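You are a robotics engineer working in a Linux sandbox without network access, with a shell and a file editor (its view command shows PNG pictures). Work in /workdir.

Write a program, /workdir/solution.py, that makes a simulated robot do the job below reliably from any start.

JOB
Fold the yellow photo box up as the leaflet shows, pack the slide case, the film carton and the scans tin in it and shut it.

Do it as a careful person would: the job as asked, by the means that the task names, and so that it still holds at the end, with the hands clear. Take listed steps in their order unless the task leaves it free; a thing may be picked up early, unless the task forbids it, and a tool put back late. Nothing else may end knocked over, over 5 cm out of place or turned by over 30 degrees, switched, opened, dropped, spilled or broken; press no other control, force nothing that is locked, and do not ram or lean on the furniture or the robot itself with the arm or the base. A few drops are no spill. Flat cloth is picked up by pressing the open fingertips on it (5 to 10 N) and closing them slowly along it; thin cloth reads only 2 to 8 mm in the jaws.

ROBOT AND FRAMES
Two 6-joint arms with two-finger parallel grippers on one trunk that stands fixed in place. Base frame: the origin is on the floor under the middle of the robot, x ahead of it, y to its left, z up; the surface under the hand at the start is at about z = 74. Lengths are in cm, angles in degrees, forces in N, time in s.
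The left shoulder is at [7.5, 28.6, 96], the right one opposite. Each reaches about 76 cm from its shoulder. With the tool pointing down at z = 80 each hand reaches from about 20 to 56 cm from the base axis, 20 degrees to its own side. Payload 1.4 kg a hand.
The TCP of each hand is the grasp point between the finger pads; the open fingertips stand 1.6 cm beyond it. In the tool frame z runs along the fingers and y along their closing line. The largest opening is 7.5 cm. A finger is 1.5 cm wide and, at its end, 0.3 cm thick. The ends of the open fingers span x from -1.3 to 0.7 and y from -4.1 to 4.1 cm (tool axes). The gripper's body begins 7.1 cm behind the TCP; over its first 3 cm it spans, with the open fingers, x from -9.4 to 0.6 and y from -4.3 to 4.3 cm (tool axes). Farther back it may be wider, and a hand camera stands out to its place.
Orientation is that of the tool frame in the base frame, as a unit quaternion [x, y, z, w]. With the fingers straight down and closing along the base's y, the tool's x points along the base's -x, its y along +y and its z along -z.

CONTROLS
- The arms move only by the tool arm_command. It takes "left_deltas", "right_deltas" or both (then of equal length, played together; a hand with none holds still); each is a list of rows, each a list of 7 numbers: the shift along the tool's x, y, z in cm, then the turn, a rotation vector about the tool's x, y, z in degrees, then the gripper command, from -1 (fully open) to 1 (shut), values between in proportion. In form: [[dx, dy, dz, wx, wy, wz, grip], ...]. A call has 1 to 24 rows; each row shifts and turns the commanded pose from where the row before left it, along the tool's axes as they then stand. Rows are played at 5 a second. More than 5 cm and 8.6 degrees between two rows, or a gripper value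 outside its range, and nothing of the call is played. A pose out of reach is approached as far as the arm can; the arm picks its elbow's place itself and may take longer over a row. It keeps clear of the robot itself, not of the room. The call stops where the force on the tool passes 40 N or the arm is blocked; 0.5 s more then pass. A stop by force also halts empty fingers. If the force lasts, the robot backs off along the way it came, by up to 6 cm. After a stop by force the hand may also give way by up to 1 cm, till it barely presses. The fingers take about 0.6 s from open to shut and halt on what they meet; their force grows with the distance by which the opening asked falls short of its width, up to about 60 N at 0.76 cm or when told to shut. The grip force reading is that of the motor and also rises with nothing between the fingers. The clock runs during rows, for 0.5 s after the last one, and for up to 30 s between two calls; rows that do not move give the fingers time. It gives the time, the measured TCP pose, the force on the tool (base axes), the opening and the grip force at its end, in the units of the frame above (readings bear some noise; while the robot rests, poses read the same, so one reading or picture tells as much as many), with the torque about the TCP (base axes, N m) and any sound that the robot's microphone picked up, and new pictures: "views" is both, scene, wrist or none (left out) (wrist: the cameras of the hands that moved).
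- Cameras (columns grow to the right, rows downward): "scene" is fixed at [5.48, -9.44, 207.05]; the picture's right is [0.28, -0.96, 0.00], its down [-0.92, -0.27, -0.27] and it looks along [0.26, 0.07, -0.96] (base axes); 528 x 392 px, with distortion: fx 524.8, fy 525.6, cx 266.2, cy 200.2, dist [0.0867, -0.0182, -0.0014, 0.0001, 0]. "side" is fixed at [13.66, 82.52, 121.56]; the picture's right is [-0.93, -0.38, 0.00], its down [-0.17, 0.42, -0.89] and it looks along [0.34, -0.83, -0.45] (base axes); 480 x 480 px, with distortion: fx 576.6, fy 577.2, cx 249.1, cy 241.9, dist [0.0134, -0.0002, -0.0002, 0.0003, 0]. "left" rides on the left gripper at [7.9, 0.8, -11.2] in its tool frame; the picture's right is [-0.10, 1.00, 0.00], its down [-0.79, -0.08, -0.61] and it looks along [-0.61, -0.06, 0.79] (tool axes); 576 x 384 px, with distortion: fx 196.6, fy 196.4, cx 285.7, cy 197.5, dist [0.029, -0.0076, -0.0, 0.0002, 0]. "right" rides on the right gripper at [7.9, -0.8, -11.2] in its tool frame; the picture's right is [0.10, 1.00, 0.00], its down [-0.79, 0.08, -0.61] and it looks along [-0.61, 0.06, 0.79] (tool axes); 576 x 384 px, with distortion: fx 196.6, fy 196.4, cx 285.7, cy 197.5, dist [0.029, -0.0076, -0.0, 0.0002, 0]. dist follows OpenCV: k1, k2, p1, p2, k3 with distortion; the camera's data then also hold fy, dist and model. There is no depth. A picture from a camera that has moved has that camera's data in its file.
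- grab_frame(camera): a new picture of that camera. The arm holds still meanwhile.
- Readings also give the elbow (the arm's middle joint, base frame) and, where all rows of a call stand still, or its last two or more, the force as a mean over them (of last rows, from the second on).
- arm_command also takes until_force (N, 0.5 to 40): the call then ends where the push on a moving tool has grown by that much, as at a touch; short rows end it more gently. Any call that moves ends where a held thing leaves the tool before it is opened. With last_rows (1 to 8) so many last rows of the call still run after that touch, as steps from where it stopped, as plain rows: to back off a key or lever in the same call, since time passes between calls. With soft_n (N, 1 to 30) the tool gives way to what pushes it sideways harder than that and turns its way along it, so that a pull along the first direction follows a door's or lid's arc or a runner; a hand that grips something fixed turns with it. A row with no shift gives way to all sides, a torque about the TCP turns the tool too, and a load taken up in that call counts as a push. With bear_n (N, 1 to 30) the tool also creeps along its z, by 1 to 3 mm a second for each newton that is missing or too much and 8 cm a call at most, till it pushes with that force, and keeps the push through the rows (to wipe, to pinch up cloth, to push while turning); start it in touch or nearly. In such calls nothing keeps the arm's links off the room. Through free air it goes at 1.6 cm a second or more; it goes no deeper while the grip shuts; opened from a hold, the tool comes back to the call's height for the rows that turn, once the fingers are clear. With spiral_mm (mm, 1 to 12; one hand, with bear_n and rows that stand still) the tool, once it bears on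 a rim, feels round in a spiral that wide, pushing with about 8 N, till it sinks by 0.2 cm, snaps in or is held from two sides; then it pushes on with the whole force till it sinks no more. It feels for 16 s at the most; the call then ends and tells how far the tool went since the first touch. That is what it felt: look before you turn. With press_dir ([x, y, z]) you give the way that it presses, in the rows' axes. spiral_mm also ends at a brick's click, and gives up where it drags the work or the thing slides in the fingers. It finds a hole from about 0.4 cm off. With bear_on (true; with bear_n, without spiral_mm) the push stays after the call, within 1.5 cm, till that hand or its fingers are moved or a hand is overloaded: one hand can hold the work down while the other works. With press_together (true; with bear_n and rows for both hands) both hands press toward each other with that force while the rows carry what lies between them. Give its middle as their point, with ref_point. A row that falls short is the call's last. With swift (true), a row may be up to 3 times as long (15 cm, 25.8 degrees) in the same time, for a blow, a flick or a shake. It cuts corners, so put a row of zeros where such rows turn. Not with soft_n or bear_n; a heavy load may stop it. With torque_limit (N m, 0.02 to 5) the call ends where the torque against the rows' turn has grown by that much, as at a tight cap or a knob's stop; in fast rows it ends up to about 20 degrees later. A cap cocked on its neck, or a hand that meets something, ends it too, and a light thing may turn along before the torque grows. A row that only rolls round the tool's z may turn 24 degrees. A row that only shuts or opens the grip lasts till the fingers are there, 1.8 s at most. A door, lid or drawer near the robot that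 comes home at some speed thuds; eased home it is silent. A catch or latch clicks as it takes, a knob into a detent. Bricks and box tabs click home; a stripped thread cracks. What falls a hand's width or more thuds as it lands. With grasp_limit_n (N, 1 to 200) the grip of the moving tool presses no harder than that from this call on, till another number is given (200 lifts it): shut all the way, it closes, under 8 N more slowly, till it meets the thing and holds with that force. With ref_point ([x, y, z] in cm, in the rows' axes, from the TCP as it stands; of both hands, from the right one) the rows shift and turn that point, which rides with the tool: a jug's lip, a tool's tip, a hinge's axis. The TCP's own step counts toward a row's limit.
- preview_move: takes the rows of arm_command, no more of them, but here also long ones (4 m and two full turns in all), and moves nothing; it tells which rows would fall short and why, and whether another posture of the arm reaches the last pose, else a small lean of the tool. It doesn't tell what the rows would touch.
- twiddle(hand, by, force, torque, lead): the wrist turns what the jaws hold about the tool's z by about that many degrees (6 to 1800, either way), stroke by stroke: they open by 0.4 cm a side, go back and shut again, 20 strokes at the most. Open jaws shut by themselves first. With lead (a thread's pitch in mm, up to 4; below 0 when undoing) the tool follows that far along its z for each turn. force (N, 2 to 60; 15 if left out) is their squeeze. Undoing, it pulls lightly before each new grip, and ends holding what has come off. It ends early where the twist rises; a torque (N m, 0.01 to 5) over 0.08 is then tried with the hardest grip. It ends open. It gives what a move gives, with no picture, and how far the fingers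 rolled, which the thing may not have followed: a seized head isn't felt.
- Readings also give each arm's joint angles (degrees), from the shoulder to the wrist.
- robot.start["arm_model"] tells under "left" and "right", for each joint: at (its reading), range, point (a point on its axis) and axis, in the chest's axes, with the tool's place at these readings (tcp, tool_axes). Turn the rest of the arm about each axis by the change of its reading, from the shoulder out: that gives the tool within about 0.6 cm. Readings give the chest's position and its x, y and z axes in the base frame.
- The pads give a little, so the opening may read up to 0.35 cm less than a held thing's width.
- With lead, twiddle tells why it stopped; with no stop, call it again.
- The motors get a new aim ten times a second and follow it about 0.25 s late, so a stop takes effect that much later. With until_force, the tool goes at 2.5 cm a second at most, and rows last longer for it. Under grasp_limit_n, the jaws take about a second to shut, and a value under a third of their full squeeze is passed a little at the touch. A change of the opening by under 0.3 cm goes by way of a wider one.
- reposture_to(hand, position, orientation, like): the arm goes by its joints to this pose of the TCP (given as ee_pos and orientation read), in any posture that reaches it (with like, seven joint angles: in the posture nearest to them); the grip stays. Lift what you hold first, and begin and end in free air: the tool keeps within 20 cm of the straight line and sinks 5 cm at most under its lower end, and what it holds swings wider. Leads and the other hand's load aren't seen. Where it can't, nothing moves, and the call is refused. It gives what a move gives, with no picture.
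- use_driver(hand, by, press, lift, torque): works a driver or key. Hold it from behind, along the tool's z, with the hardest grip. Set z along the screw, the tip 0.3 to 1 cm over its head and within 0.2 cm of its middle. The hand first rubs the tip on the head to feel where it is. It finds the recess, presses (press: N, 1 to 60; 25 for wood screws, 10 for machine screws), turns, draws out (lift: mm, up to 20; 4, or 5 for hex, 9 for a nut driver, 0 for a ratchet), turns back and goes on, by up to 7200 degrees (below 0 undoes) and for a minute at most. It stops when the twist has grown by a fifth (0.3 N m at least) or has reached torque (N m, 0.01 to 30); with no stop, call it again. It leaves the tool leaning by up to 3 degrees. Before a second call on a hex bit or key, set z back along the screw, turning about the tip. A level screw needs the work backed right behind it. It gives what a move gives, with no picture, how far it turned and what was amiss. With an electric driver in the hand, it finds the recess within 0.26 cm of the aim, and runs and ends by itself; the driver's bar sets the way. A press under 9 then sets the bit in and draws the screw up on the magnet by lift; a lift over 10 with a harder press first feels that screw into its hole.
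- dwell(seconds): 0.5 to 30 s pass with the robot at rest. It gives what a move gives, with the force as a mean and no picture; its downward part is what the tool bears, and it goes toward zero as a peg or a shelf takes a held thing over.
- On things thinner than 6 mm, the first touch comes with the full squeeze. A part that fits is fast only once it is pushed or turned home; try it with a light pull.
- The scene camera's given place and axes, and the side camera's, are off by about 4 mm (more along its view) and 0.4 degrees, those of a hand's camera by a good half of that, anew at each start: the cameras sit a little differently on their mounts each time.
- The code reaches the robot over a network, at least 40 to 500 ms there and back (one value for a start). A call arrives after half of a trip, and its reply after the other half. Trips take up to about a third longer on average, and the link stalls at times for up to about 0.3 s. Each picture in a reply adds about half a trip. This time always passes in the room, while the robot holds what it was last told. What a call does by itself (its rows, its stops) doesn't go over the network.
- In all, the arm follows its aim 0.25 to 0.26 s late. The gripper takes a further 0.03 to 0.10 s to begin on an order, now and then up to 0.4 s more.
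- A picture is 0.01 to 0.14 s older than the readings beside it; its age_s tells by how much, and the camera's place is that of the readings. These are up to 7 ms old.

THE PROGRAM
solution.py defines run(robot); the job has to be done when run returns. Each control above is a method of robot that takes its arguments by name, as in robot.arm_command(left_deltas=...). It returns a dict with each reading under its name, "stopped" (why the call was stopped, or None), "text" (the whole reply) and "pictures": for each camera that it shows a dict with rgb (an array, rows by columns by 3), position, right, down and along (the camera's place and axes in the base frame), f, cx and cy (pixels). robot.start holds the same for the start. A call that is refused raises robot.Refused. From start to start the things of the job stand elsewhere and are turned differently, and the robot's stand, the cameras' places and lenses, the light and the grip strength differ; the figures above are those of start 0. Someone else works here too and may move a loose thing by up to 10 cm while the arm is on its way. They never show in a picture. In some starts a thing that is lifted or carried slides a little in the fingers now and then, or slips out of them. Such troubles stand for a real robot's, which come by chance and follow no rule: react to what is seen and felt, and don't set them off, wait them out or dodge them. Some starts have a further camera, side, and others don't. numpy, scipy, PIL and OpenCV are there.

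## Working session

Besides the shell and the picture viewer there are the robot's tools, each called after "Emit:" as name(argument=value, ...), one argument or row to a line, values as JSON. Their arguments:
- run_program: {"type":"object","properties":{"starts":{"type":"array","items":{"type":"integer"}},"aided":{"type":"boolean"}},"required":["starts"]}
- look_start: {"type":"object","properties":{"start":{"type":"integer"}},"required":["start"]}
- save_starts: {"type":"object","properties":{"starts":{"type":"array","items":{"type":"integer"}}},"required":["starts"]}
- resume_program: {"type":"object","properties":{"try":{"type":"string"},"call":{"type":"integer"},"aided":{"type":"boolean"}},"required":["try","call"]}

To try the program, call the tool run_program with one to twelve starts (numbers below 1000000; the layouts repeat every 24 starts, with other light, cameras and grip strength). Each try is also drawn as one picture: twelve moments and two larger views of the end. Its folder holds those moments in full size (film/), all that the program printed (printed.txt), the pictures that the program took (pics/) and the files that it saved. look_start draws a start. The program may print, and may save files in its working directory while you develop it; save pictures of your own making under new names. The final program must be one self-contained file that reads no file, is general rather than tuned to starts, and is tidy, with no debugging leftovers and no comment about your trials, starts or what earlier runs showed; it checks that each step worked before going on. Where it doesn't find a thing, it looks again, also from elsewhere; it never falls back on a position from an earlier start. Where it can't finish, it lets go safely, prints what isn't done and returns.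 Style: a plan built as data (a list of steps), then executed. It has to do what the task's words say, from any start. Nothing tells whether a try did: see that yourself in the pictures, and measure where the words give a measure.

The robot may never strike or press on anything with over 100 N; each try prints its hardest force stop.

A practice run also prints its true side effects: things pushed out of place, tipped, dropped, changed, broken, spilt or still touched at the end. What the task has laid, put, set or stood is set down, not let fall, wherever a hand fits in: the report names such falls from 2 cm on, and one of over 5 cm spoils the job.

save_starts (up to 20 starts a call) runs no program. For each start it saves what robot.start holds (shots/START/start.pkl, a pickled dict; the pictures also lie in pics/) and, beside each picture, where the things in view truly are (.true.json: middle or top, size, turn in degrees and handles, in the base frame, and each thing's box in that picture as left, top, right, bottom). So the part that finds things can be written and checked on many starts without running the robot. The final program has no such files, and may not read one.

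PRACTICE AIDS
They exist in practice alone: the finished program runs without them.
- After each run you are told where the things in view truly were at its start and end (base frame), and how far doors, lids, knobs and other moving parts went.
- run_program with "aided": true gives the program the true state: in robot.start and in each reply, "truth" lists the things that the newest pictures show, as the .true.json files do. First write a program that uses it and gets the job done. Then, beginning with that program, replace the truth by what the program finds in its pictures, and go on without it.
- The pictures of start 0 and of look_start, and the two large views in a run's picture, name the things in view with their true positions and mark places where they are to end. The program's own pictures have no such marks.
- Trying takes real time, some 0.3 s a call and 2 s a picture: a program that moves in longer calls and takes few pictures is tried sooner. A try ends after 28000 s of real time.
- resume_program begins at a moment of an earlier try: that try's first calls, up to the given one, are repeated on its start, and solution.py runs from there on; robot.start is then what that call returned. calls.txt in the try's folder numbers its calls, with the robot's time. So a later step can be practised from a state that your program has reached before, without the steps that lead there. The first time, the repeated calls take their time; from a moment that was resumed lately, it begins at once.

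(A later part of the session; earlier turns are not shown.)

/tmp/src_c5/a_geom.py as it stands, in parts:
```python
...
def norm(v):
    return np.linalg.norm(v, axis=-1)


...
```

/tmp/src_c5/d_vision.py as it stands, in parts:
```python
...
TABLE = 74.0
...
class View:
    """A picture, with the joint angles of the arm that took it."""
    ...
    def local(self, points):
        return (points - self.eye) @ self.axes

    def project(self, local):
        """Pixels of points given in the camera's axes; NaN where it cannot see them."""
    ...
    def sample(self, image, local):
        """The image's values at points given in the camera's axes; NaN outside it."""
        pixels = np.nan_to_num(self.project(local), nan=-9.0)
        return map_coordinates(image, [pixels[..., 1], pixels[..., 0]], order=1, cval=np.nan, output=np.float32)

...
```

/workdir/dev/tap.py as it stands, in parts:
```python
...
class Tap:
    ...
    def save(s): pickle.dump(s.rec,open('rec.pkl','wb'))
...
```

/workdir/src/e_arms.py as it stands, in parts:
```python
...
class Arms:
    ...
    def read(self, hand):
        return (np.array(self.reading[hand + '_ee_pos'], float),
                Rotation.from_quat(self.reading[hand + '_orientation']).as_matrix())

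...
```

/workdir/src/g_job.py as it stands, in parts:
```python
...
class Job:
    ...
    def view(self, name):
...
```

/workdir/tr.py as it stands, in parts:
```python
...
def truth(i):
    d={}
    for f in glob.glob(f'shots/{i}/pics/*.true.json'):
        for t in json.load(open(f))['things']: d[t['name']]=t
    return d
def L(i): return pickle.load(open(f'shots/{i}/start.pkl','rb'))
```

```bash
cd /workdir && cat dev/aid.py dev/tap.py dev/ang.py dev/x2.py dev/x3.py dry.py dry2.py lg.sh lf.sh mo.sh tr.py; cat dev/reach2.py
```

```text
class DevThing:
    def __init__(s,t): s.t=t
    def points(s):
        t=s.t; return grid(*[np.linspace(-v/2,v/2,5) for v in t['size']])@turn(Z,t['yaw']).T+t['centre']
def devjob(robot):
    tap=Tap(robot); 
    if STATE is not None:
        import base64,zlib
        st=min((pickle.loads(zlib.decompress(base64.b64decode(v))) for v in STATE),key=lambda st:norm(st['arms']['aim']['left'][0]-tap.start.get('left_ee_pos',tap.start['pictures'].get('left',{}).get('position',0)))+norm(st['arms']['aim']['right'][0]-tap.start.get('right_ee_pos',0))); tap.n=st['n']; tap.T={**st['T'],**tap.T}
        job=Job.__new__(Job); job.__dict__.update(st['job']); job.robot=tap; job.belief=Belief.__new__(Belief); job.belief.__dict__.update(st['belief'])
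        job.arms=Arms.__new__(Arms); job.arms.__dict__.update(st['arms'],robot=tap,belief=job.belief,reading=tap.start if 'left_ee_pos' in tap.start else tap.dwell(seconds=.5)); job.things={}; job.arms.__dict__.setdefault('leaning',set())
        for n,t in st['things'].items():
            K=DevThing if 't' in t else Thing; job.things[n]=K.__new__(K); job.things[n].__dict__.update(t)
    else: job=Job(tap)
    job.stroke=None
    def hook(name,k,r):
        B=job.belief; txt=''
        if 'left_ee_pos' in r:
            mv=[x for x in HANDS if x+'_deltas' in k]; mv=[x for x in mv if len(mv)==1 or np.any(np.array(k[x+'_deltas'])[:,:6])] or mv; h=k.get('hand') or (mv[0] if mv else job.stroke.hand if job.stroke else 'left'); p,R=B.box()
            q=joints_for(h,np.array(r[h+'_ee_pos']),Rotation.from_quat(r[h+'_orientation']).as_matrix())[0]; P,Q=B.true_pose(h,q); g=r[h+'_finger_gap']; F=np.array(r[h+'_contact_force'])@R; s=job.stroke
            if name=='reposture_to' and not r['stopped']: return
            if s is not None and s.hand==h: a=s.way_of((p,R),(P,Q),g,-1); b=s.way_of((p,R),(P,Q),g,1); txt=f'a{a[0]:.1f} I{f1(a[1:3])} O{f1(b[1:3])} r{a[3]:.0f} F{f1(F@s.axes)}'
            else: txt=f2((P+Q@[0,0,TIP]-p)@R)+' F'+f1(F)
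            txt=h[0]+' '+txt+f' g{g:.1f}'+(f" {r[h+'_grip_force']:.0f}N" if r[h+'_grip_force']>2 else '')
            if job.arms.leaning: o=OTHER[h]; P,Q=B.true_pose(o,joints_for(o,np.array(r[o+'_ee_pos']),Rotation.from_quat(r[o+'_orientation']).as_matrix())[0]); txt+=' / '+f1((P+Q@[0,0,TIP]-p)@R)+f1(np.array(r[o+'_contact_force'])@R)
            extra=[l for l in r['text'].split('\n') if not l.startswith(('left_','right_','time_s','chest','left joints','right joints','stops so far')) and 'as much as was asked' not in l]
            if extra and ('bear_n' not in k or r['stopped']): txt+=' !'+' | '.join(extra)[:200]
            log(tap.n,txt,tap.changes())
    tap.hook=hook
    return tap,job
PLAN=[]
def _wrap():
    ts,lk,ft=Job.take_stance,Job.look,Belief.fit
    def take_stance(s,stroke,*a,**k):
        s.stroke=stroke
        try: return ts(s,stroke,*a,**k)
        finally: log('  plan',*PLAN,stroke.hand,stroke.stance,s.holding and f1(s.tip(s.holding))); PLAN.clear()
    ch=choose
    def choose2(*a,**k):
        t=_time.time(); r=ch(*a,**k); PLAN.append('%.1f/%.1fs'%(r[0],_time.time()-t)); return r
    globals()['choose']=choose2
    def look(s,name,*hs):
        B=s.belief; pickle.dump((B.__dict__,hs,{h:(s.arms.joints(h),s.arms.gap(h)) for h in HANDS},name),open(f'prior_{s.robot.n+1}.pkl','wb')); b0=B['box'].copy(); a0=B.angles(); v=lk(s,name,*hs); T=s.robot.T; a=B.angles()
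        log(s.robot.n,'look',name,'moved',f1(B['box']-b0),'play',f1(B[name,'play']),sum(v[0] for v in B.seen.values()),*[f"{SHORT[n]}:{a0[n]:.0f}>{a[n]:.0f}({T[n]['now']:.0f})" for n in a if n in T and (abs(a[n]-T[n]['now'])>2.5 or abs(a[n]-a0[n])>2)],s.robot.changes())
        pickle.dump((B.x,B.cov,T),open(f'belief_{s.robot.n}.pkl','wb'))
        if AID:
            for n in a:
                if n in T: B.expect(n,T[n]['now'],1)
        return v
    Job.take_stance,Job.look=take_stance,look
_wrap(); AID=True
def dump(job,tag):
    st=dict(belief=job.belief.__dict__,arms={k:v for k,v in job.arms.__dict__.items() if k not in('robot','belief','reading')},job={k:v for k,v in job.__dict__.items() if k not in('robot','belief','arms','things','stroke','ex')},things={n:t.__dict__ for n,t in job.things.items()},T=job.robot.T,n=job.robot.n)
    open(f'state_{job.robot.n}_{tag.replace(" ","_")}.pkl','wb').write(pickle.dumps(st)); job.robot.save()
def devsurvey(job):
    tap=job.robot
    for h in HANDS: job.arms.swing(h,PARK[h])
    v=job.view('scene'); place,sc=find_box([v],job.belief.angles(),(40,10,0),(22,30,56)); job.belief.expect('box',place,[1,1,2]); job.look('scene'); job.leaflet,s2=find_leaflet([v]); log('box',job.belief['box'],sc,'leaflet',job.leaflet,s2)
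    job.things={n:DevThing(tap.T[n]) for n in ('slide case','film carton','scans tin') if n in tap.T}
def devrun(job,steps):
    import traceback
    tap=job.robot
    try:
        for st in steps:
            log('==',*st,'t=',job.arms.reading['time_s']); getattr(job,st[0])(*st[1:]); job.stroke=None
            if AID:
                for n in HINGES:
                    if n in tap.T: job.belief.expect(n,tap.T[n]['now'],3)
            dump(job,'_'.join(map(str,st)))
    except Exception: log(traceback.format_exc()[-900:])
    finally: tap.save()
STATE=None

# ======== development tap (not part of the final program)
import pickle,time as _time
np.set_printoptions(suppress=True,precision=2,linewidth=200)
LOG=open('log.txt','w')
def log(*a): print(*a,file=LOG,flush=True)
SHORT={'left side':'LS','right side':'RS','left front ear':'LFE','right front ear':'RFE','left back ear':'LBE','right back ear':'RBE','front wall':'FW','wall top':'WT','inner wall':'IW','back wall':'BW','lid':'LID','flap':'FLAP','left wing':'LW','right wing':'RW'}
def things(r):
    t=r.get('truth') or []
    if isinstance(t,dict): t=t['things']
    return {x['name'].replace('yellow photo box ','').replace('lid wing','wing').replace('lid flap','flap'):x for x in t}
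def f1(v): return '['+' '.join(f'{x:.1f}' for x in v)+']'
def f2(v): return '['+' '.join(f'{x:.2f}' for x in v)+']'
class Tap:
    def __init__(s,robot):
        s.r=robot; s.start=robot.start; s.Refused=robot.Refused; s.n=0; s.rec=[]; s.T=things(robot.start); s.shown={}; s.t0=_time.time(); s.hook=None; s.keep(('start',{}),robot.start)
    def keep(s,call,r):
        s.rec.append((call,{k:({c:{a:b for a,b in p.items() if a!='rgb'} for c,p in v.items()} if k=='pictures' else v) for k,v in r.items()}))
        if s.n%10==0: s.save()
    def save(s): pickle.dump(s.rec,open('rec.pkl','wb'))
    def changes(s):
        now={SHORT[n]:f"{s.T[n]['now']:.0f}".replace('-0','0') for n in SHORT if n in s.T}
        b=s.T.get('yellow photo box')
        if b: now['B']=f"{b['centre'][0]},{b['centre'][1]},{b['yaw']:.0f}"+(f",z{b['centre'][2]}" if abs(b['centre'][2]-74.1)>.15 else '')+(f",t{b['tilt']}" if b['tilt'] else '')
        out=' '.join(f'{k}={v}' for k,v in now.items() if s.shown.get(k,'0')!=v); s.shown=now; return out
    def __getattr__(s,name):
        def call(**k):
            s.n+=1
            try: r=getattr(s.r,name)(**k)
            except s.Refused as e: log(s.n,'REFUSED',name,e); raise
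            s.T.update(things(r)); s.keep((name,k),r)
            if s.hook: s.hook(name,k,r)
            return r
        return call
def ang(tap,tag=''):
    T=tap.T; f,w,i=[T[n]['now'] for n in ('front wall','wall top','inner wall')]
    e=polar(5.32,f)+polar(.67,f+w)+polar(5.39,f+w+i)-2*polar(0,0)
    log('      ',tag,f'FW {f:.1f} WT {w:.1f} IW {i:.1f} tab y {-7.65-e[0]:.2f} z {e[1]:.2f}',*[f"{SHORT[n]} {T[n]['now']:.1f}" for n in ('left front ear','right front ear','left side','right side')])
def run(robot):
    tap,job=devjob(robot); devsurvey(job)
    devrun(job,[('fold','left side',79),('fold','right side',79),('carry',(38,5,0)),('fold','inner wall',14),('tuck','left back ear'),('tuck','right back ear'),('tuck','left front ear'),('tuck','right front ear'),('raise_front',),('nudge','left side'),('nudge','right side'),('roll_front',)])
    tap.grab_frame(camera='right'); tap.grab_frame(camera='scene')
def run(robot):
    tap,job=devjob(robot)
    devrun(job,[('raise_back',),('shut',)])
    tap.grab_frame(camera='right'); tap.grab_frame(camera='scene')
# kinematic dry run of solution.py: dry.py START (pictures are the start's, fits are skipped)
import sys,os,runpy,copy
from tr import *
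src=open('solution.py').read(); i=int(sys.argv[1]); st=L(i); st['truth']=list(truth(i).values()); TR=truth(i)
os.makedirs('/tmp/dry',exist_ok=True); os.chdir('/tmp/dry'); exec(src)
class Mock:
    Refused=RuntimeError
    def __init__(s): s.start=st; s.s={k:v for k,v in st.items()}; s.s['text']=''; s.s['stopped']=None
    def out(s): return dict(s.s)
    def arm_command(s,left_deltas=None,right_deltas=None,**k):
        for h,rows in (('left',left_deltas),('right',right_deltas)):
            if not rows: continue
            assert len(rows)<=24
            p=np.array(s.s[h+'_ee_pos']);R=Rotation.from_quat(s.s[h+'_orientation']).as_matrix()
            for r in rows:
                assert norm(np.array(r[:3]))<=5 and norm(np.array(r[3:6]))<=8.6 and abs(r[6])<=1 and all(type(v)==float for v in r),r
                p=p+R@r[:3];R=R@turn(r[3:6])
            s.reposture_to(h,p,Rotation.from_matrix(R).as_quat()); s.s[h+'_finger_gap']=max((1-r[6])*3.75,5 if k.get('grasp_limit_n')==14 else 0); s.s['time_s']+=.5+.2*len(rows)
        return s.out()
    def reposture_to(s,hand,position,orientation):
        s.s[hand+'_ee_pos']=list(position); s.s[hand+'_orientation']=list(orientation); return s.out()
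    def grab_frame(s,camera): return s.out()
    def dwell(s,seconds): return s.out()
def fit(s,v,h=()): s.seen={}; return 1
Belief.fit=fit; AID=False; Job.look=lambda s,n,*h:[s.belief.expect(k,s.belief[k][0]+(15 if s.belief[k][0]>60 and 'wall' not in k and 'ear' not in k else 0)) for k in h]; dump=lambda *a:0
try: run(Mock()); print('dry ok'); os.system('grep -E "plan|==|Error|Failed" log.txt | cut -c1-100 | tail -%s'%(sys.argv[2] if len(sys.argv)>2 else 2))
except Exception as e:
    import traceback; print(open('log.txt').read()[-300:]); print(''.join(traceback.format_exc().splitlines(True)[-12:]))
# dry run of a resumed experiment
import sys,os,pickle,glob
run_,call=sys.argv[1],int(sys.argv[2])
rec=pickle.load(open(glob.glob(f'runs/{run_}*/rec.pkl')[0],'rb'))
src=open('dry.py').read().replace("i=int(sys.argv[1])","i=21").replace("sys.argv[2] if len(sys.argv)>2 else 2","9")
calls=[l for l in open(glob.glob(f'runs/{run_}*/calls.txt')[0])]
r=rec[len(rec)-1-(len(calls)-call)][1]
src=src.replace("os.makedirs","st.update({k:v for k,v in r.items() if k!='pictures'}); os.makedirs")
exec(src)
#!/bin/bash
# lg.sh [run glob] : log of a run (default: last)
d=$(ls -d runs/*$1*|tail -1); cat $d/log.txt | cut -c1-${W:-200}; tail -n ${P:-4} $d/printed.txt
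#!/bin/bash
./lg.sh $1 | grep -v -E "^[0-9]+ [lr] .*(g[0-9.]+|N) $" | grep -v -E '^ +(File|~|\^|log\(|try:|raise|self\.|B=s)'
#!/bin/bash
# mo.sh cam cols scale crop [first]
d=${D:-$(ls -d runs/*|tail -1)}; python3 dev/mont.py v/a.png $2 $3 $(for f in $d/pics/*$1.png; do echo $f${4:+:$4}; done | tail -n +${5:-2} | head -n ${6:-100})
import json,glob,pickle
def truth(i):
    d={}
    for f in glob.glob(f'shots/{i}/pics/*.true.json'):
        for t in json.load(open(f))['things']: d[t['name']]=t
    return d
def L(i): return pickle.load(open(f'shots/{i}/start.pkl','rb'))
import sys; sys.path[:0]=['dev','.']
import glob,time
for f in sorted(glob.glob('src/[a-h]_*.py')): exec(open(f).read())
np.set_printoptions(suppress=True,precision=1,linewidth=200)
class Stop(Exception): pass
_ch=choose; LAST=[]
def choose(*a,**k):
    r=_ch(*a,**k); LAST.append(r); return r
class J(Job):
    def __init__(s,place,leaf=62):
        from tr import L
        s.belief=Belief(L(0)); s.belief.expect('box',place); s.things={}; s.leaflet=(leaf,12,0); s.holding=None
    def hold(s,*a): raise Stop
    def make_way(s,*a): raise Stop
OPS=[(('fold','left side',80),{'left side':84}),(('fold','right side',80),{'right side':84}),(('fold','inner wall',14),{'inner wall':20})]+[(('tuck',f'{a} {b} ear'),{f'{a} {b} ear':88}) for b in ('back','front') for a in ('left','right')]+[(('raise_front',),{'front wall':46}),(('roll_front',),ROLLED),(('lock_front',),{})]+[(('fold',n,86),{n:a}) for n,a in (('left wing',98),('right wing',98),('flap',55))]+[(('raise_back',),{'back wall':42,'lid':3}),(('shut',),{})]
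def costs(place,ops=range(99),leaf=62):
    j=J(place,leaf); out=[]
    for i,(op,res) in enumerate(OPS):
        if i in ops:
            try: getattr(j,op[0])(*op[1:])
            except (Stop,Failed): r=LAST[-1]; out.append('%4.1f%s'%(r[0],r[1][0]) if r[1] else '  -  ')
        else: out.append('     ')
        for n,a in res.items(): j.belief.expect(n,a)
    return out
if __name__=='__main__':
    print('              LS    RS    IW    LBE   RBE   LFE   RFE   RAISE ROLL  LOCK  LW    RW    FLAP  BACK  SHUT')
    for place in eval(sys.argv[1]):
        t=time.time(); print('%12s'%','.join(map(str,place)),*costs(place,*[eval(a) for a in sys.argv[2:]]),'%.0fs'%(time.time()-t),flush=True)
        if LAST[-1][4]: print('      hold',LAST[-1][4][0],LAST[-1][4][1][:,2],LAST[-1][4][1][:,0])
```

```bash
cd /workdir && ls runs | tail -5 && ls runs/045*/ runs/045*/film runs/045*/pics | head -80 && ./lg.sh 045 | tail -70
```

```text
041_start21
042_start21
043_start21
044_start21
045_start21
runs/045_start21/:
belief_305.pkl
belief_311.pkl
belief_324.pkl
belief_330.pkl
belief_338.pkl
calls.txt
film
film.png
log.txt
pics
printed.txt
prior_305.pkl
prior_311.pkl
prior_324.pkl
prior_330.pkl
prior_338.pkl
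rec.pkl
solution.py
state_324_raise_back.pkl
state_372_shut.pkl

runs/045_start21/film:
00_343s.png
01_361s.png
02_401s.png
03_423s.png
04_456s.png
05_480s.png
06_534s.png
07_564s.png
08_609s.png
09_642s.png
10_709s.png
11_709s.png

runs/045_start21/pics:
352_right.json
352_right.png
358_left.json
358_left.png
372_left.json
372_left.png
378_right.json
378_right.png
386_left.json
386_left.png
399_right.json
399_right.png
403_right.json
403_right.png
412_right.json
412_right.png
423_right.json
423_right.png
424_scene.json
424_scene.png
== raise_back t= 566.0
304 r [4.13 -6.57 13.08] F[-2.9 -0.5 0.5] g0.1 LS=89 RS=89 LFE=90 RFE=90 LBE=94 RBE=85 FW=90 WT=90 IW=90 FLAP=58 LW=96 RW=92 B=36.9,4.6,4
305 look right moved [-0.0 0.0 0.1] play [0.0 -0.0 0.0 -0.0 0.1 -0.1] 293 LS:89>93(89) RS:89>91(89) RW:92>94(92) RBE:85>83(85) 
306 r [3.99 -6.54 7.97] F[0.8 -1.2 0.2] g0.1 
307 r [3.93 -6.57 6.15] F[-1.5 -0.7 3.2] g0.1 
308 r [3.86 -6.51 5.77] F[-1.8 -2.3 14.1] g0.1 LFE=91 RFE=91 B=36.9,4.7,4
310 l a-6.3 I[14.9 7.2] O[14.9 7.2] r-32 F[-0.3 0.1 -0.1] g3.5 / [3.9 -6.5 5.8][-2.6 -2.1 13.7] 
311 look left moved [0.0 -0.1 -0.0] play [-0.0 0.2 0.1 -0.0 -0.4 0.1] 404 
  plan 1.9/0.1s left [ 0.  0. -6. 90.] [3.9 -6.4 5.8]
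312 l a-6.4 I[13.9 5.7] O[13.9 5.7] r-33 F[0.3 0.5 0.3] g3.5 / [3.9 -6.4 5.8][-2.3 -1.9 15.1] 
313 l a-6.9 I[11.3 1.7] O[11.3 1.7] r-33 F[0.7 0.5 1.9] g3.5 / [3.9 -6.4 5.8][-1.4 -2.0 14.2] 
314 l a-8.2 I[11.3 1.7] O[11.3 1.7] r-33 F[-1.9 0.4 0.6] g0.3 14N / [3.9 -6.4 5.8][-1.6 -1.7 14.7] LW=91 B=36.9,4.7,3
315 l a-8.2 I[10.1 5.8] O[10.1 5.8] r-10 F[0.1 0.6 -3.4] g0.3 14N / [3.9 -6.6 5.7][-1.0 -5.2 15.1] BW=15 LID=6 B=36.9,4.7,4,z74.4,t2
316 l a-8.3 I[7.4 9.3] O[7.4 9.3] r13 F[-1.3 4.2 -1.6] g0.3 14N / [3.9 -6.6 5.7][-0.2 -6.3 15.9] BW=38 LW=90 B=36.9,4.7,4,z74.5,t3
317 l a-8.4 I[3.6 11.2] O[3.6 11.2] r29 F[-2.3 5.0 -0.9] g0.3 11N / [3.9 -6.5 5.7][-1.4 -4.3 14.7] BW=65 LID=0 B=36.9,4.7,4,z74.4,t2
318 l a-8.4 I[0.2 11.5] O[0.1 11.5] r32 F[-3.4 5.6 -1.2] g0.3 12N / [3.9 -6.5 5.7][-1.1 -5.6 14.7] LID=-2
319 l a-8.7 I[-2.3 11.1] O[-2.3 11.1] r34 F[-3.9 7.1 -0.9] g0.3 12N / [3.9 -6.6 5.7][-1.2 -5.8 16.1] LID=3 B=36.7,4.4,6,z74.4,t2
320 l a-8.8 I[-2.5 11.0] O[-2.5 11.0] r34 F[-1.7 3.7 1.0] g0.3 12N / [4.1 -6.6 5.8][0.5 -4.1 14.7] LID=4 LW=89
321 l a-7.2 I[-2.4 11.1] O[-2.5 11.2] r34 F[-2.1 3.2 -0.1] g3.5 / [4.1 -6.4 5.7][0.3 -2.2 14.1] !left hand out of reach, approached as far as the arm can: row 1 (row 1: the arm can't take that pose fr
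322 l a-6.0 I[-4.5 12.5] O[-4.5 12.5] r21 F[1.5 -3.9 -0.1] g3.5 / [4.1 -6.4 5.7][-0.1 -2.0 14.3] 
323 r [4.42 -7.73 11.87] F[0.2 0.3 -0.9] g0.1 / [-7.7 3.1 12.4][2.3 -3.4 -0.2] LID=-1 B=36.8,3.9,6
324 look left moved [-0.3 -0.3 3.0] play [0.0 0.0 0.1 -0.0 -0.0 -0.1] 240 BW:50>34(37) LID:3>3(-1) LW:96>96(89) 
== shut t= 612.9
329 r [-0.11 -6.67 12.88] F[-1.3 -0.8 -1.0] g0.1 FLAP=57
330 look right moved [0.0 0.0 -0.1] play [-0.0 -0.0 0.0 -0.1 0.0 0.1] 240 LS:89>92(89) RS:89>92(89) 
331 r [-0.06 -6.71 7.95] F[0.4 0.8 1.3] g0.1 
332 r [0.25 -6.48 8.08] F[-2.6 -0.5 0.2] g0.1 
333 r [0.05 -6.48 8.01] F[-2.5 -0.1 0.8] g0.1 
334 r [-0.09 -6.49 6.12] F[0.1 -0.7 0.5] g0.1 
335 r [-0.00 -6.52 5.72] F[-3.1 -1.6 13.4] g0.1 
337 l a-0.0 I[20.7 13.0] O[20.7 13.0] r-38 F[-1.0 -0.5 0.8] g0.0 43N / [-0.0 -6.5 5.7][-2.2 -3.1 13.7] 
338 look left moved [0.1 -0.1 -0.2] play [-0.1 0.1 0.0 0.1 -0.1 0.1] 300 
  plan 3.1/0.0s left [ -1.5  16.    0.  270. ] [-0.0 -6.4 5.7]
339 l a0.0 I[14.4 5.4] O[14.4 5.4] r-38 F[0.6 0.1 0.6] g0.0 43N / [-0.0 -6.4 5.7][-1.8 -1.1 12.9] 
340 l a0.1 I[6.7 8.8] O[6.7 8.8] r-40 F[1.1 1.1 -1.6] g0.0 43N / [-0.0 -6.4 5.7][-0.6 -1.8 15.0] BW=56 LID=0 B=36.9,3.9,6
341 l a0.1 I[2.6 10.6] O[2.6 10.6] r-40 F[0.5 1.1 -2.7] g0.0 43N / [-0.0 -6.4 5.7][-0.6 -0.7 13.5] BW=79 LID=2
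342 l a0.0 I[-1.8 10.3] O[-1.8 10.3] r-39 F[-1.4 4.0 1.1] g0.0 43N / [-0.0 -6.5 5.7][0.1 -4.8 15.6] RBE=91 BW=91 LID=25 B=36.9,3.9,6,z74.3,t1
343 l a0.0 I[-3.2 9.5] O[-3.2 9.5] r-38 F[-2.5 2.7 0.7] g0.0 43N / [-0.0 -6.5 5.7][-1.2 -2.7 14.3] RBE=92 LID=43
344 l a0.1 I[-3.9 8.8] O[-3.9 8.8] r-38 F[-1.1 3.4 1.9] g0.0 43N / [-0.0 -6.5 5.7][-0.9 -1.1 13.1] LID=52 B=36.9,3.9,6
345 l a0.0 I[-4.3 8.2] O[-4.3 8.2] r-38 F[0.1 6.0 7.4] g0.0 44N / [-0.0 -6.5 5.7][-1.1 -0.9 12.9] LID=60 FLAP=58
346 l a0.0 I[-4.2 8.3] O[-4.2 8.3] r-38 F[-3.6 5.3 4.9] g0.0 43N / [-0.0 -6.5 5.7][-0.7 -2.0 13.9] 
347 r [0.08 -11.91 8.45] F[0.0 0.3 -2.2] g0.1 / [-1.3 3.1 8.4][-1.2 1.5 2.3] RBE=90 BW=90 LID=51 FLAP=56 B=37.3,2.4,6
348 r [0.03 -11.75 11.17] F[1.0 0.7 -1.5] g0.1 / [-1.3 3.1 8.4][-0.5 0.3 2.5] 
349 l a0.2 I[-4.9 7.8] O[-4.9 7.8] r-39 F[-2.0 0.8 4.2] g0.0 44N / [-0.1 -11.8 11.2][0.2 -0.6 -1.7] LID=62
351 r [-0.00 -9.53 10.38] F[-0.5 -1.7 0.2] g0.1 / [-1.3 2.7 7.8][-2.3 1.1 3.7] FLAP=58
352 r [0.01 -7.40 8.24] F[-3.1 -3.6 0.8] g0.1 / [-1.2 2.8 7.6][-1.0 1.8 3.9] BW=88 LID=67 FLAP=109
353 r [0.16 -6.07 7.53] F[-1.3 -2.7 0.7] g0.1 / [-1.3 2.7 7.7][1.7 2.7 5.3] BW=90 LID=65 FLAP=132
355 l a0.2 I[-5.1 7.4] O[-5.1 7.4] r-39 F[0.9 5.2 10.2] g0.0 43N / [0.2 -6.1 7.5][-0.9 -2.8 0.1] LID=67 FLAP=140
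356 l a0.1 I[-5.1 7.3] O[-5.1 7.3] r-39 F[0.6 2.8 8.9] g0.0 43N / [0.2 -6.1 7.5][-0.1 -2.6 -0.1] LID=68 FLAP=141
357 l a0.1 I[-5.0 7.2] O[-5.0 7.2] r-39 F[1.6 0.7 10.1] g0.0 43N / [0.2 -6.1 7.5][-0.7 -3.6 -1.5] 
358 l a0.1 I[-5.0 7.2] O[-5.0 7.2] r-39 F[1.8 3.1 13.2] g0.0 43N / [0.2 -6.1 7.5][-1.6 -2.3 -0.9] FLAP=142
359 l a0.1 I[-5.4 7.2] O[-5.4 7.2] r-40 F[0.6 8.2 14.4] g0.0 43N / [0.2 -6.2 7.3][-0.7 -3.7 -1.0] RBE=92 BW=91 LID=70 FLAP=145 B=37.3,2.2,6
360 l a0.1 I[-5.4 7.1] O[-5.4 7.1] r-40 F[3.4 6.4 14.3] g0.0 43N / [0.2 -6.3 7.2][-0.6 -4.2 -1.8] B=37.3,2.1,6
361 l a0.0 I[-5.3 7.0] O[-5.3 7.0] r-40 F[2.1 3.1 15.6] g0.0 43N / [0.2 -6.3 7.2][-0.3 -3.5 -1.7] BW=90 FLAP=144 B=37.2,2.1,6
362 l a-0.0 I[-5.2 7.0] O[-5.2 7.0] r-40 F[2.3 1.2 17.3] g0.0 43N / [0.2 -6.3 7.2][-0.5 -3.1 -2.6] RBE=90
364 r [-0.05 -9.12 9.14] F[0.0 0.4 -1.8] g0.1 / [-1.5 3.2 5.7][0.3 -0.0 12.9] LS=90 LBE=90 BW=88 LID=95 FLAP=103 B=37.1,2.9,6
365 r [-0.06 -4.99 9.75] F[-0.2 -1.4 -1.5] g0.1 / [-1.5 3.2 5.7][-0.0 -1.0 12.6] 
366 l a-0.0 I[-5.2 5.8] O[-5.2 5.8] r-39 F[0.3 3.9 11.0] g0.0 43N / [0.1 -5.0 9.8][-0.5 -1.0 -0.2] BW=90 LID=93 B=37.1,2.5,7
367 r [-0.10 -6.03 5.07] F[0.8 -6.8 18.6] g0.1 / [-1.4 2.3 5.9][-0.2 4.0 10.2] LFE=91 RFE=91 FW=91 WT=94 IW=85 B=37.1,2.4,7
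368 l a0.1 I[-0.9 11.0] O[-0.9 11.0] r-38 F[2.2 -0.7 -1.5] g0.0 43N / [-0.1 -6.0 5.1][0.8 -5.8 18.6] RS=90 BW=88 LID=94 FLAP=95 RW=91
369 l a-0.1 I[-0.9 11.2] O[-0.9 11.2] r-38 F[-0.7 0.5 0.2] g0.0 43N / [-0.1 -5.9 5.1][-0.6 -4.5 16.5] FW=90 LID=95 FLAP=94 B=37.1,2.5,7
370 r [0.11 -6.94 6.89] F[0.9 0.6 -1.9] g0.1 / [-1.6 6.8 11.2][1.0 -0.4 -0.2] LFE=90 RFE=90 LID=92 FLAP=88 B=37.2,2.3,7
371 r [0.31 -6.91 14.73] F[0.7 -0.2 -1.5] g0.1 / [-1.6 6.8 11.2][-0.1 -0.6 0.2] 
372 l a-0.1 I[-0.9 11.2] O[-0.9 11.2] r-38 F[-0.3 -0.3 -0.8] g0.0 43N 
```

View /workdir/runs/045_start21/film.png

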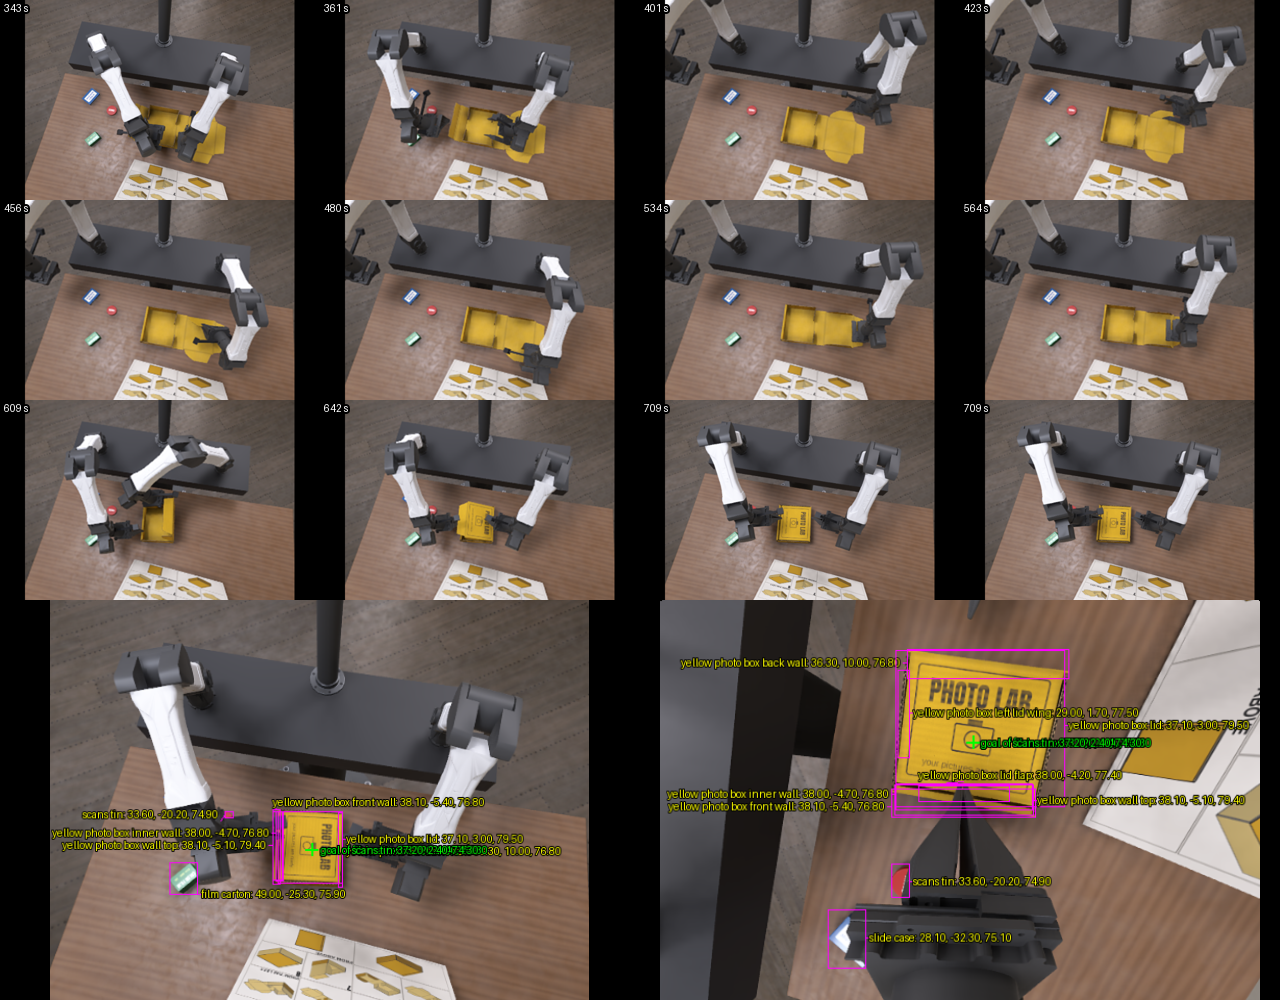

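```bash
cd /workdir
python3 - <<'E'
from tr import *
import numpy as np
t=truth(0)
for k in ('slide case','film carton','scans tin','yellow photo box'): print(t[k])
print([k for k in t])
for i in range(24):
    t=truth(i); b=t['yellow photo box']; s=f"{i:2d} box {b['centre'][0]:5.1f} {b['centre'][1]:5.1f} {b['yaw']:4.0f} |"
    for k in ('slide case','film carton','scans tin'):
        s+=(f" {t[k]['centre'][0]:5.1f} {t[k]['centre'][1]:5.1f} {t[k].get('yaw',0):4.0f} |" if k in t else ' '*17+'|')
    l=[v for k,v in t.items() if 'leaflet' in k]
    print(s, l[0]['centre'][:2] if l else '', l[0].get('yaw') if l else '')
E
```

```text
{'name': 'slide case', 'centre': [34.4, -20.0, 75.1], 'size': [7.5, 5.5, 2.2], 'yaw': 19.0, 'tilt': 0, 'foot_top_z': [74.0, 76.2], 'box': [129, 136, 186, 182]}
{'name': 'film carton', 'centre': [58.0, -15.9, 75.9], 'size': [6.0, 3.8, 3.8], 'yaw': 160.0, 'tilt': 0, 'foot_top_z': [74.0, 77.8]}
{'name': 'scans tin', 'centre': [49.2, -23.4, 74.9], 'size': [5.0, 5.0, 1.9], 'yaw': 42.0, 'tilt': 0, 'foot_top_z': [74.0, 75.9], 'box': [166, 205, 190, 224]}
{'name': 'yellow photo box', 'centre': [33.5, 5.9, 74.1], 'size': [17.3, 15.3, 0.3], 'yaw': -9.0, 'tilt': 0, 'foot_top_z': [74.0, 74.3], 'box': [247, 83, 346, 181]}
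['yellow photo box', 'slide case', 'yellow photo box inside', 'film carton', 'scans tin', 'yellow photo box left side', 'yellow photo box left front ear', 'yellow photo box front wall', 'yellow photo box inner wall', 'yellow photo box left back ear', 'yellow photo box back wall', 'yellow photo box wall top', 'yellow photo box right side', 'yellow photo box right front ear', 'yellow photo box right back ear', 'yellow photo box left lid wing']
 0 box  33.5   5.9   -9 |  34.4 -20.0   19 |  58.0 -15.9  160 |  49.2 -23.4   42 |  
 1 box  43.2   7.8  -19 |  55.5 -15.4   57 |  42.4 -25.9  -18 |  32.9 -29.0   31 |  
 2 box  39.6  16.5   10 |  30.3 -11.8  111 |  42.8  -9.3    8 |  24.3  -2.4   -4 |  
 3 box  39.9  -0.2  -16 |  57.2 -26.7   80 |  66.8 -15.3  178 |  40.9 -25.2   67 |  
 4 box  46.4   6.8  -10 |  43.4 -26.5 -178 |  68.9 -16.6  145 |  48.6 -15.7   83 |  
 5 box  41.3  11.0  -24 |  32.2 -14.4   19 |  49.3 -25.3    8 |  39.1 -34.0  122 |  
 6 box  29.7  -3.8   17 |  33.5 -27.7  -27 |  46.9 -24.8  -62 |  21.1 -28.2  -25 |  
 7 box  45.0  18.8   -4 |  47.7  -8.0  -73 |  59.3   0.4  -28 |  34.0  -6.7   25 |  
 8 box  46.7  20.6   12 |  71.5 -15.4 -121 |  61.6  -9.8 -130 |  39.9  -4.8  -42 |  
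 9 box  42.8   5.9  -11 |  33.7 -19.0 -135 |  52.1 -31.5  178 |  42.9 -29.9   93 |  
10 box  26.6   8.8   25 |  45.0 -20.8  179 |  43.8 -12.1   99 |  21.9 -15.8 -161 |  
11 box  47.8  16.6   -1 |  68.3 -18.2  107 |  34.5 -28.1 -120 |  49.2 -24.0  -55 |  
12 box  41.0  11.7  -12 |  27.7 -18.0   83 |  46.0 -22.9  -20 |  53.9 -10.2 -138 |  
13 box  35.6  13.9   22 |  28.4 -26.3   32 |  29.6 -11.9  -66 |  43.5 -14.7 -135 | [62.3, 10.9] -84.0
14 box  35.3  20.9   19 |  37.1  -9.5   15 |  28.4  -6.2  -72 |  29.6 -21.6   98 |  
15 box  47.6   1.8   12 |  53.4 -30.3   19 |  63.5 -15.6   60 |  39.5 -24.8  152 |  
16 box  39.2  21.5   17 |  53.7 -16.6   -8 |  54.4  -0.7   60 |  35.3  -4.1   85 |  
17 box  32.7   4.5   -7 |  33.1 -20.9  145 |  45.0 -25.2 -173 |  29.0 -31.4 -120 |  
18 box  40.5  17.7   36 |  43.7 -16.5  167 |  56.8   0.4   -1 |  54.5 -15.1    2 |  
19 box  31.5  26.5  -20 |  45.9 -14.9   17 |  29.2  -4.6  -76 |  54.0  -3.5  -31 |  
20 box  27.5  11.8    0 |  32.0 -23.7  -46 |  47.7   2.4   19 |  51.7 -17.2  168 |  
21 box  35.6   9.2   19 |  28.1 -32.3  -27 |  49.0 -25.3  -38 |  33.6 -20.2   90 |  
22 box  26.2  20.7   33 |  50.1  24.0  -63 |  57.9  -2.0   86 |  35.5  -7.1   84 |  
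23 box  32.5  -0.8   14 |  56.9 -18.8 -174 |  47.0 -29.1  121 |  26.2 -26.0  128 |  
```

```bash
cd /workdir && cat dev/orth.py; ls shots/0 shots/0/pics; cat > dev/orth2.py <<'E'
import sys; sys.path[:0]=['dev','.']
import glob
for f in sorted(glob.glob('src/[a-d]_*.py')): exec(open(f).read())
from tr import *
from PIL import Image,ImageDraw
def ortho(v,s=2.4):
    xs,ys=np.arange(90,5,-1/s),np.arange(62,-55,-1/s)
    P=np.stack(np.meshgrid(xs,ys,74.0,indexing='ij'),-1)[:,:,0]
    return np.stack([np.nan_to_num(v.sample(v.rgb[...,c],v.local(P))) for c in range(3)],-1).astype(np.uint8)
if __name__=='__main__':
    ims=[]
    for i in range(24):
        v=View('scene',L(i)['pictures']['scene'],None); im=Image.fromarray(ortho(v)); d=ImageDraw.Draw(im); d.text((2,2),str(i),fill=(0,255,255))
        for x in (20,30,40): d.line([0,(90-x)*2.4,12,(90-x)*2.4],fill=(0,255,255)); d.line([268,(90-x)*2.4,280,(90-x)*2.4],fill=(0,255,255))
        ims.append(np.array(im))
    Image.fromarray(np.vstack([np.hstack(ims[r*6:r*6+6]) for r in range(4)])).save('v/a.png')
E
python3 dev/orth2.py
```

```text
import sys; sys.path.insert(0,'dev'); sys.path.insert(0,'.'); from cam import *; from tr import *
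ims=[]
for i in range(24):
    c=L(i)['pictures']['scene']; m=ortho(c,5,85,-55,70,.42)[...,::-1].copy()
    for x in (20,40,60): cv2.line(m,(0,int((85-x)/.42)),(8,int((85-x)/.42)),(255,255,255),1)
    for s in (30,-30): cv2.circle(m,(int((70-s)/.42),int((85-6)/.42)),int(53/.42),(0,255,0),1)
    cv2.line(m,(0,int((85-16.2)/.42)),(300,int((85-16.2)/.42)),(0,0,255),1)
    cv2.putText(m,str(i),(12,14),0,.5,(255,255,255),1); ims.append(m)
cv2.imwrite('v/a.png',np.vstack([np.hstack(ims[i:i+4]) for i in range(0,24,4)]))
shots/0:
pics
start.pkl

shots/0/pics:
000_left.json
000_left.png
000_left.true.json
000_right.json
000_right.png
000_right.true.json
000_scene.json
000_scene.png
000_scene.true.json
000_side.json
000_side.png
000_side.true.json
```

View /workdir/v/a.png

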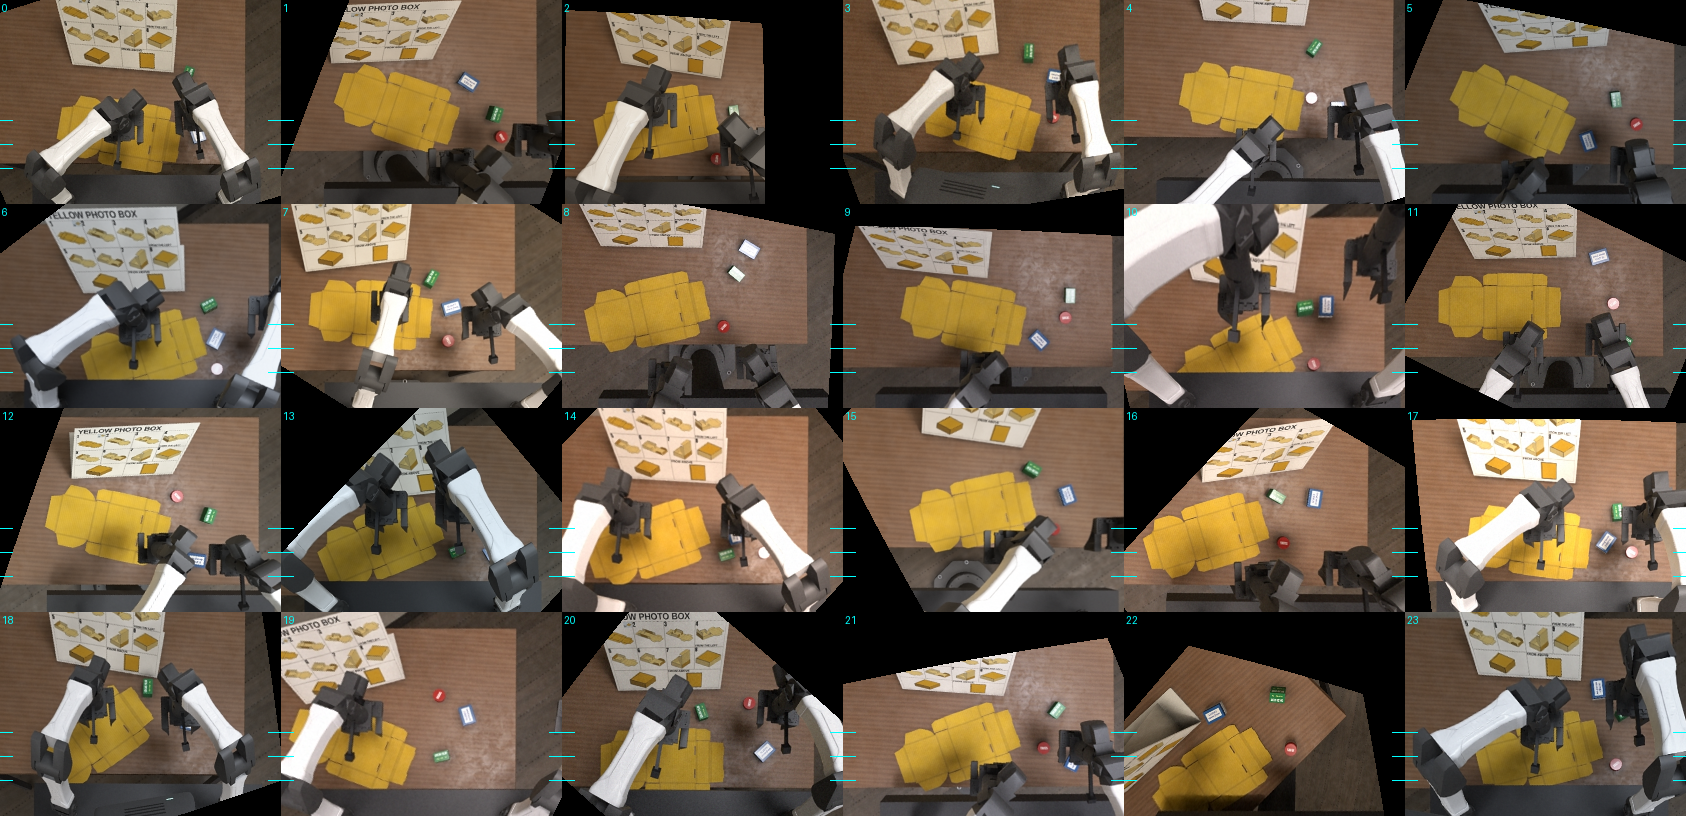

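```bash
cd /workdir && cat > dev/crops.py <<'E'
import sys; sys.path[:0]=['dev','.']
import glob
for f in sorted(glob.glob('src/[a-d]_*.py')): exec(open(f).read())
from tr import *
from PIL import Image,ImageDraw
rows=[]
for cam in ('scene','right'):
  for k in ('slide case','film carton','scans tin'):
    row=[]
    for i in range(24):
        t=truth(i); v=View(cam,L(i)['pictures'][cam],None); im=np.zeros((70,70,3),np.uint8)
        if k in t:
            loc=v.local(np.array(t[k]['centre'])); px=v.project(loc); r=int(7*v.picture['f']/loc[2]) if loc[2]>0 else 0
            if np.isfinite(px).all() and r>3: im=np.array(Image.fromarray(v.picture['rgb']).crop((int(px[0])-r,int(px[1])-r,int(px[0])+r,int(px[1])+r)).resize((70,70),Image.BICUBIC))
        row.append(im)
    rows.append(np.hstack(row))
Image.fromarray(np.vstack(rows)).save('v/a.png')
E
python3 dev/crops.py; python3 -c "
from tr import *
print(truth(0)['yellow photo box inside'])"
```

```text
{'name': 'yellow photo box inside', 'top': [33.5, 6.1, 74.3], 'size': [14.6, 11.6], 'yaw': -9.0}
```

View /workdir/v/a.png

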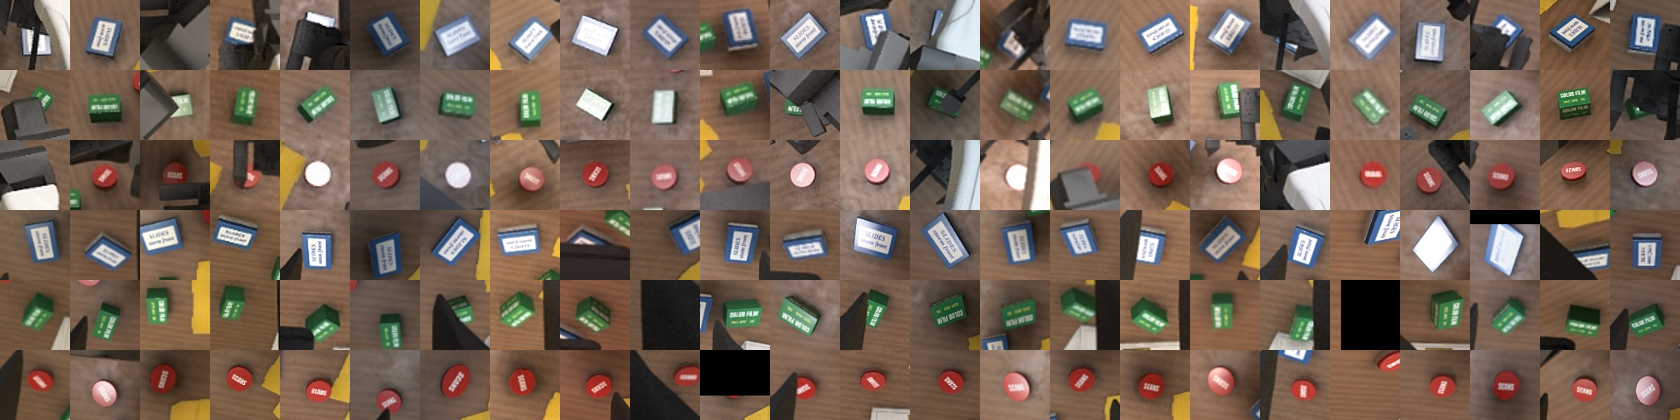

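```bash
cd /workdir && cp -r src src_045 && cat > dev/tab1.py <<'E'
import sys; sys.path[:0]=['dev','.']
from orth2 import *
from scipy.spatial import ConvexHull
def grid(*axes):
    return np.stack(np.meshgrid(*axes, indexing='ij'), -1).reshape(-1, len(axes)).astype(float)
def tablemask(view,place):
    spots=np.stack(np.meshgrid(np.arange(10,85,.5),np.arange(-60,65,.5),TABLE,indexing='ij'),-1)[:,:,0]
    local=view.local(spots)
    red,green,blue=(np.nan_to_num(view.sample(cv2.blur(view.rgb[...,c],(3,3)),local)) for c in range(3))
    yellow=np.nan_to_num(view.sample(view.yellow,local))
    near=(norm(spots[...,:2]-place[:2])<28)&(yellow<.1)&(red>1.15*green)
    r,g,b=(np.median(c[near]) for c in (red,green,blue))
    hue=(red/(green+1)-1)/(r/g-1)
    return spots,hue,red/r,yellow
if __name__=='__main__':
    ims=[]
    for i in range(24):
        v=View('scene',L(i)['pictures']['scene'],None); b=truth(i)['yellow photo box']
        spots,hue,br,yel=tablemask(v,np.array(b['centre']))
        ims.append(np.clip(np.stack([hue*200,hue*200*(hue>.68),yel*255],-1),0,255).astype(np.uint8)[::-1,::-1])
    Image.fromarray(np.vstack([np.hstack(ims[r*6:r*6+6]) for r in range(4)])).save('v/a.png')
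E
python3 dev/tab1.py
```

```text
(no output)
```

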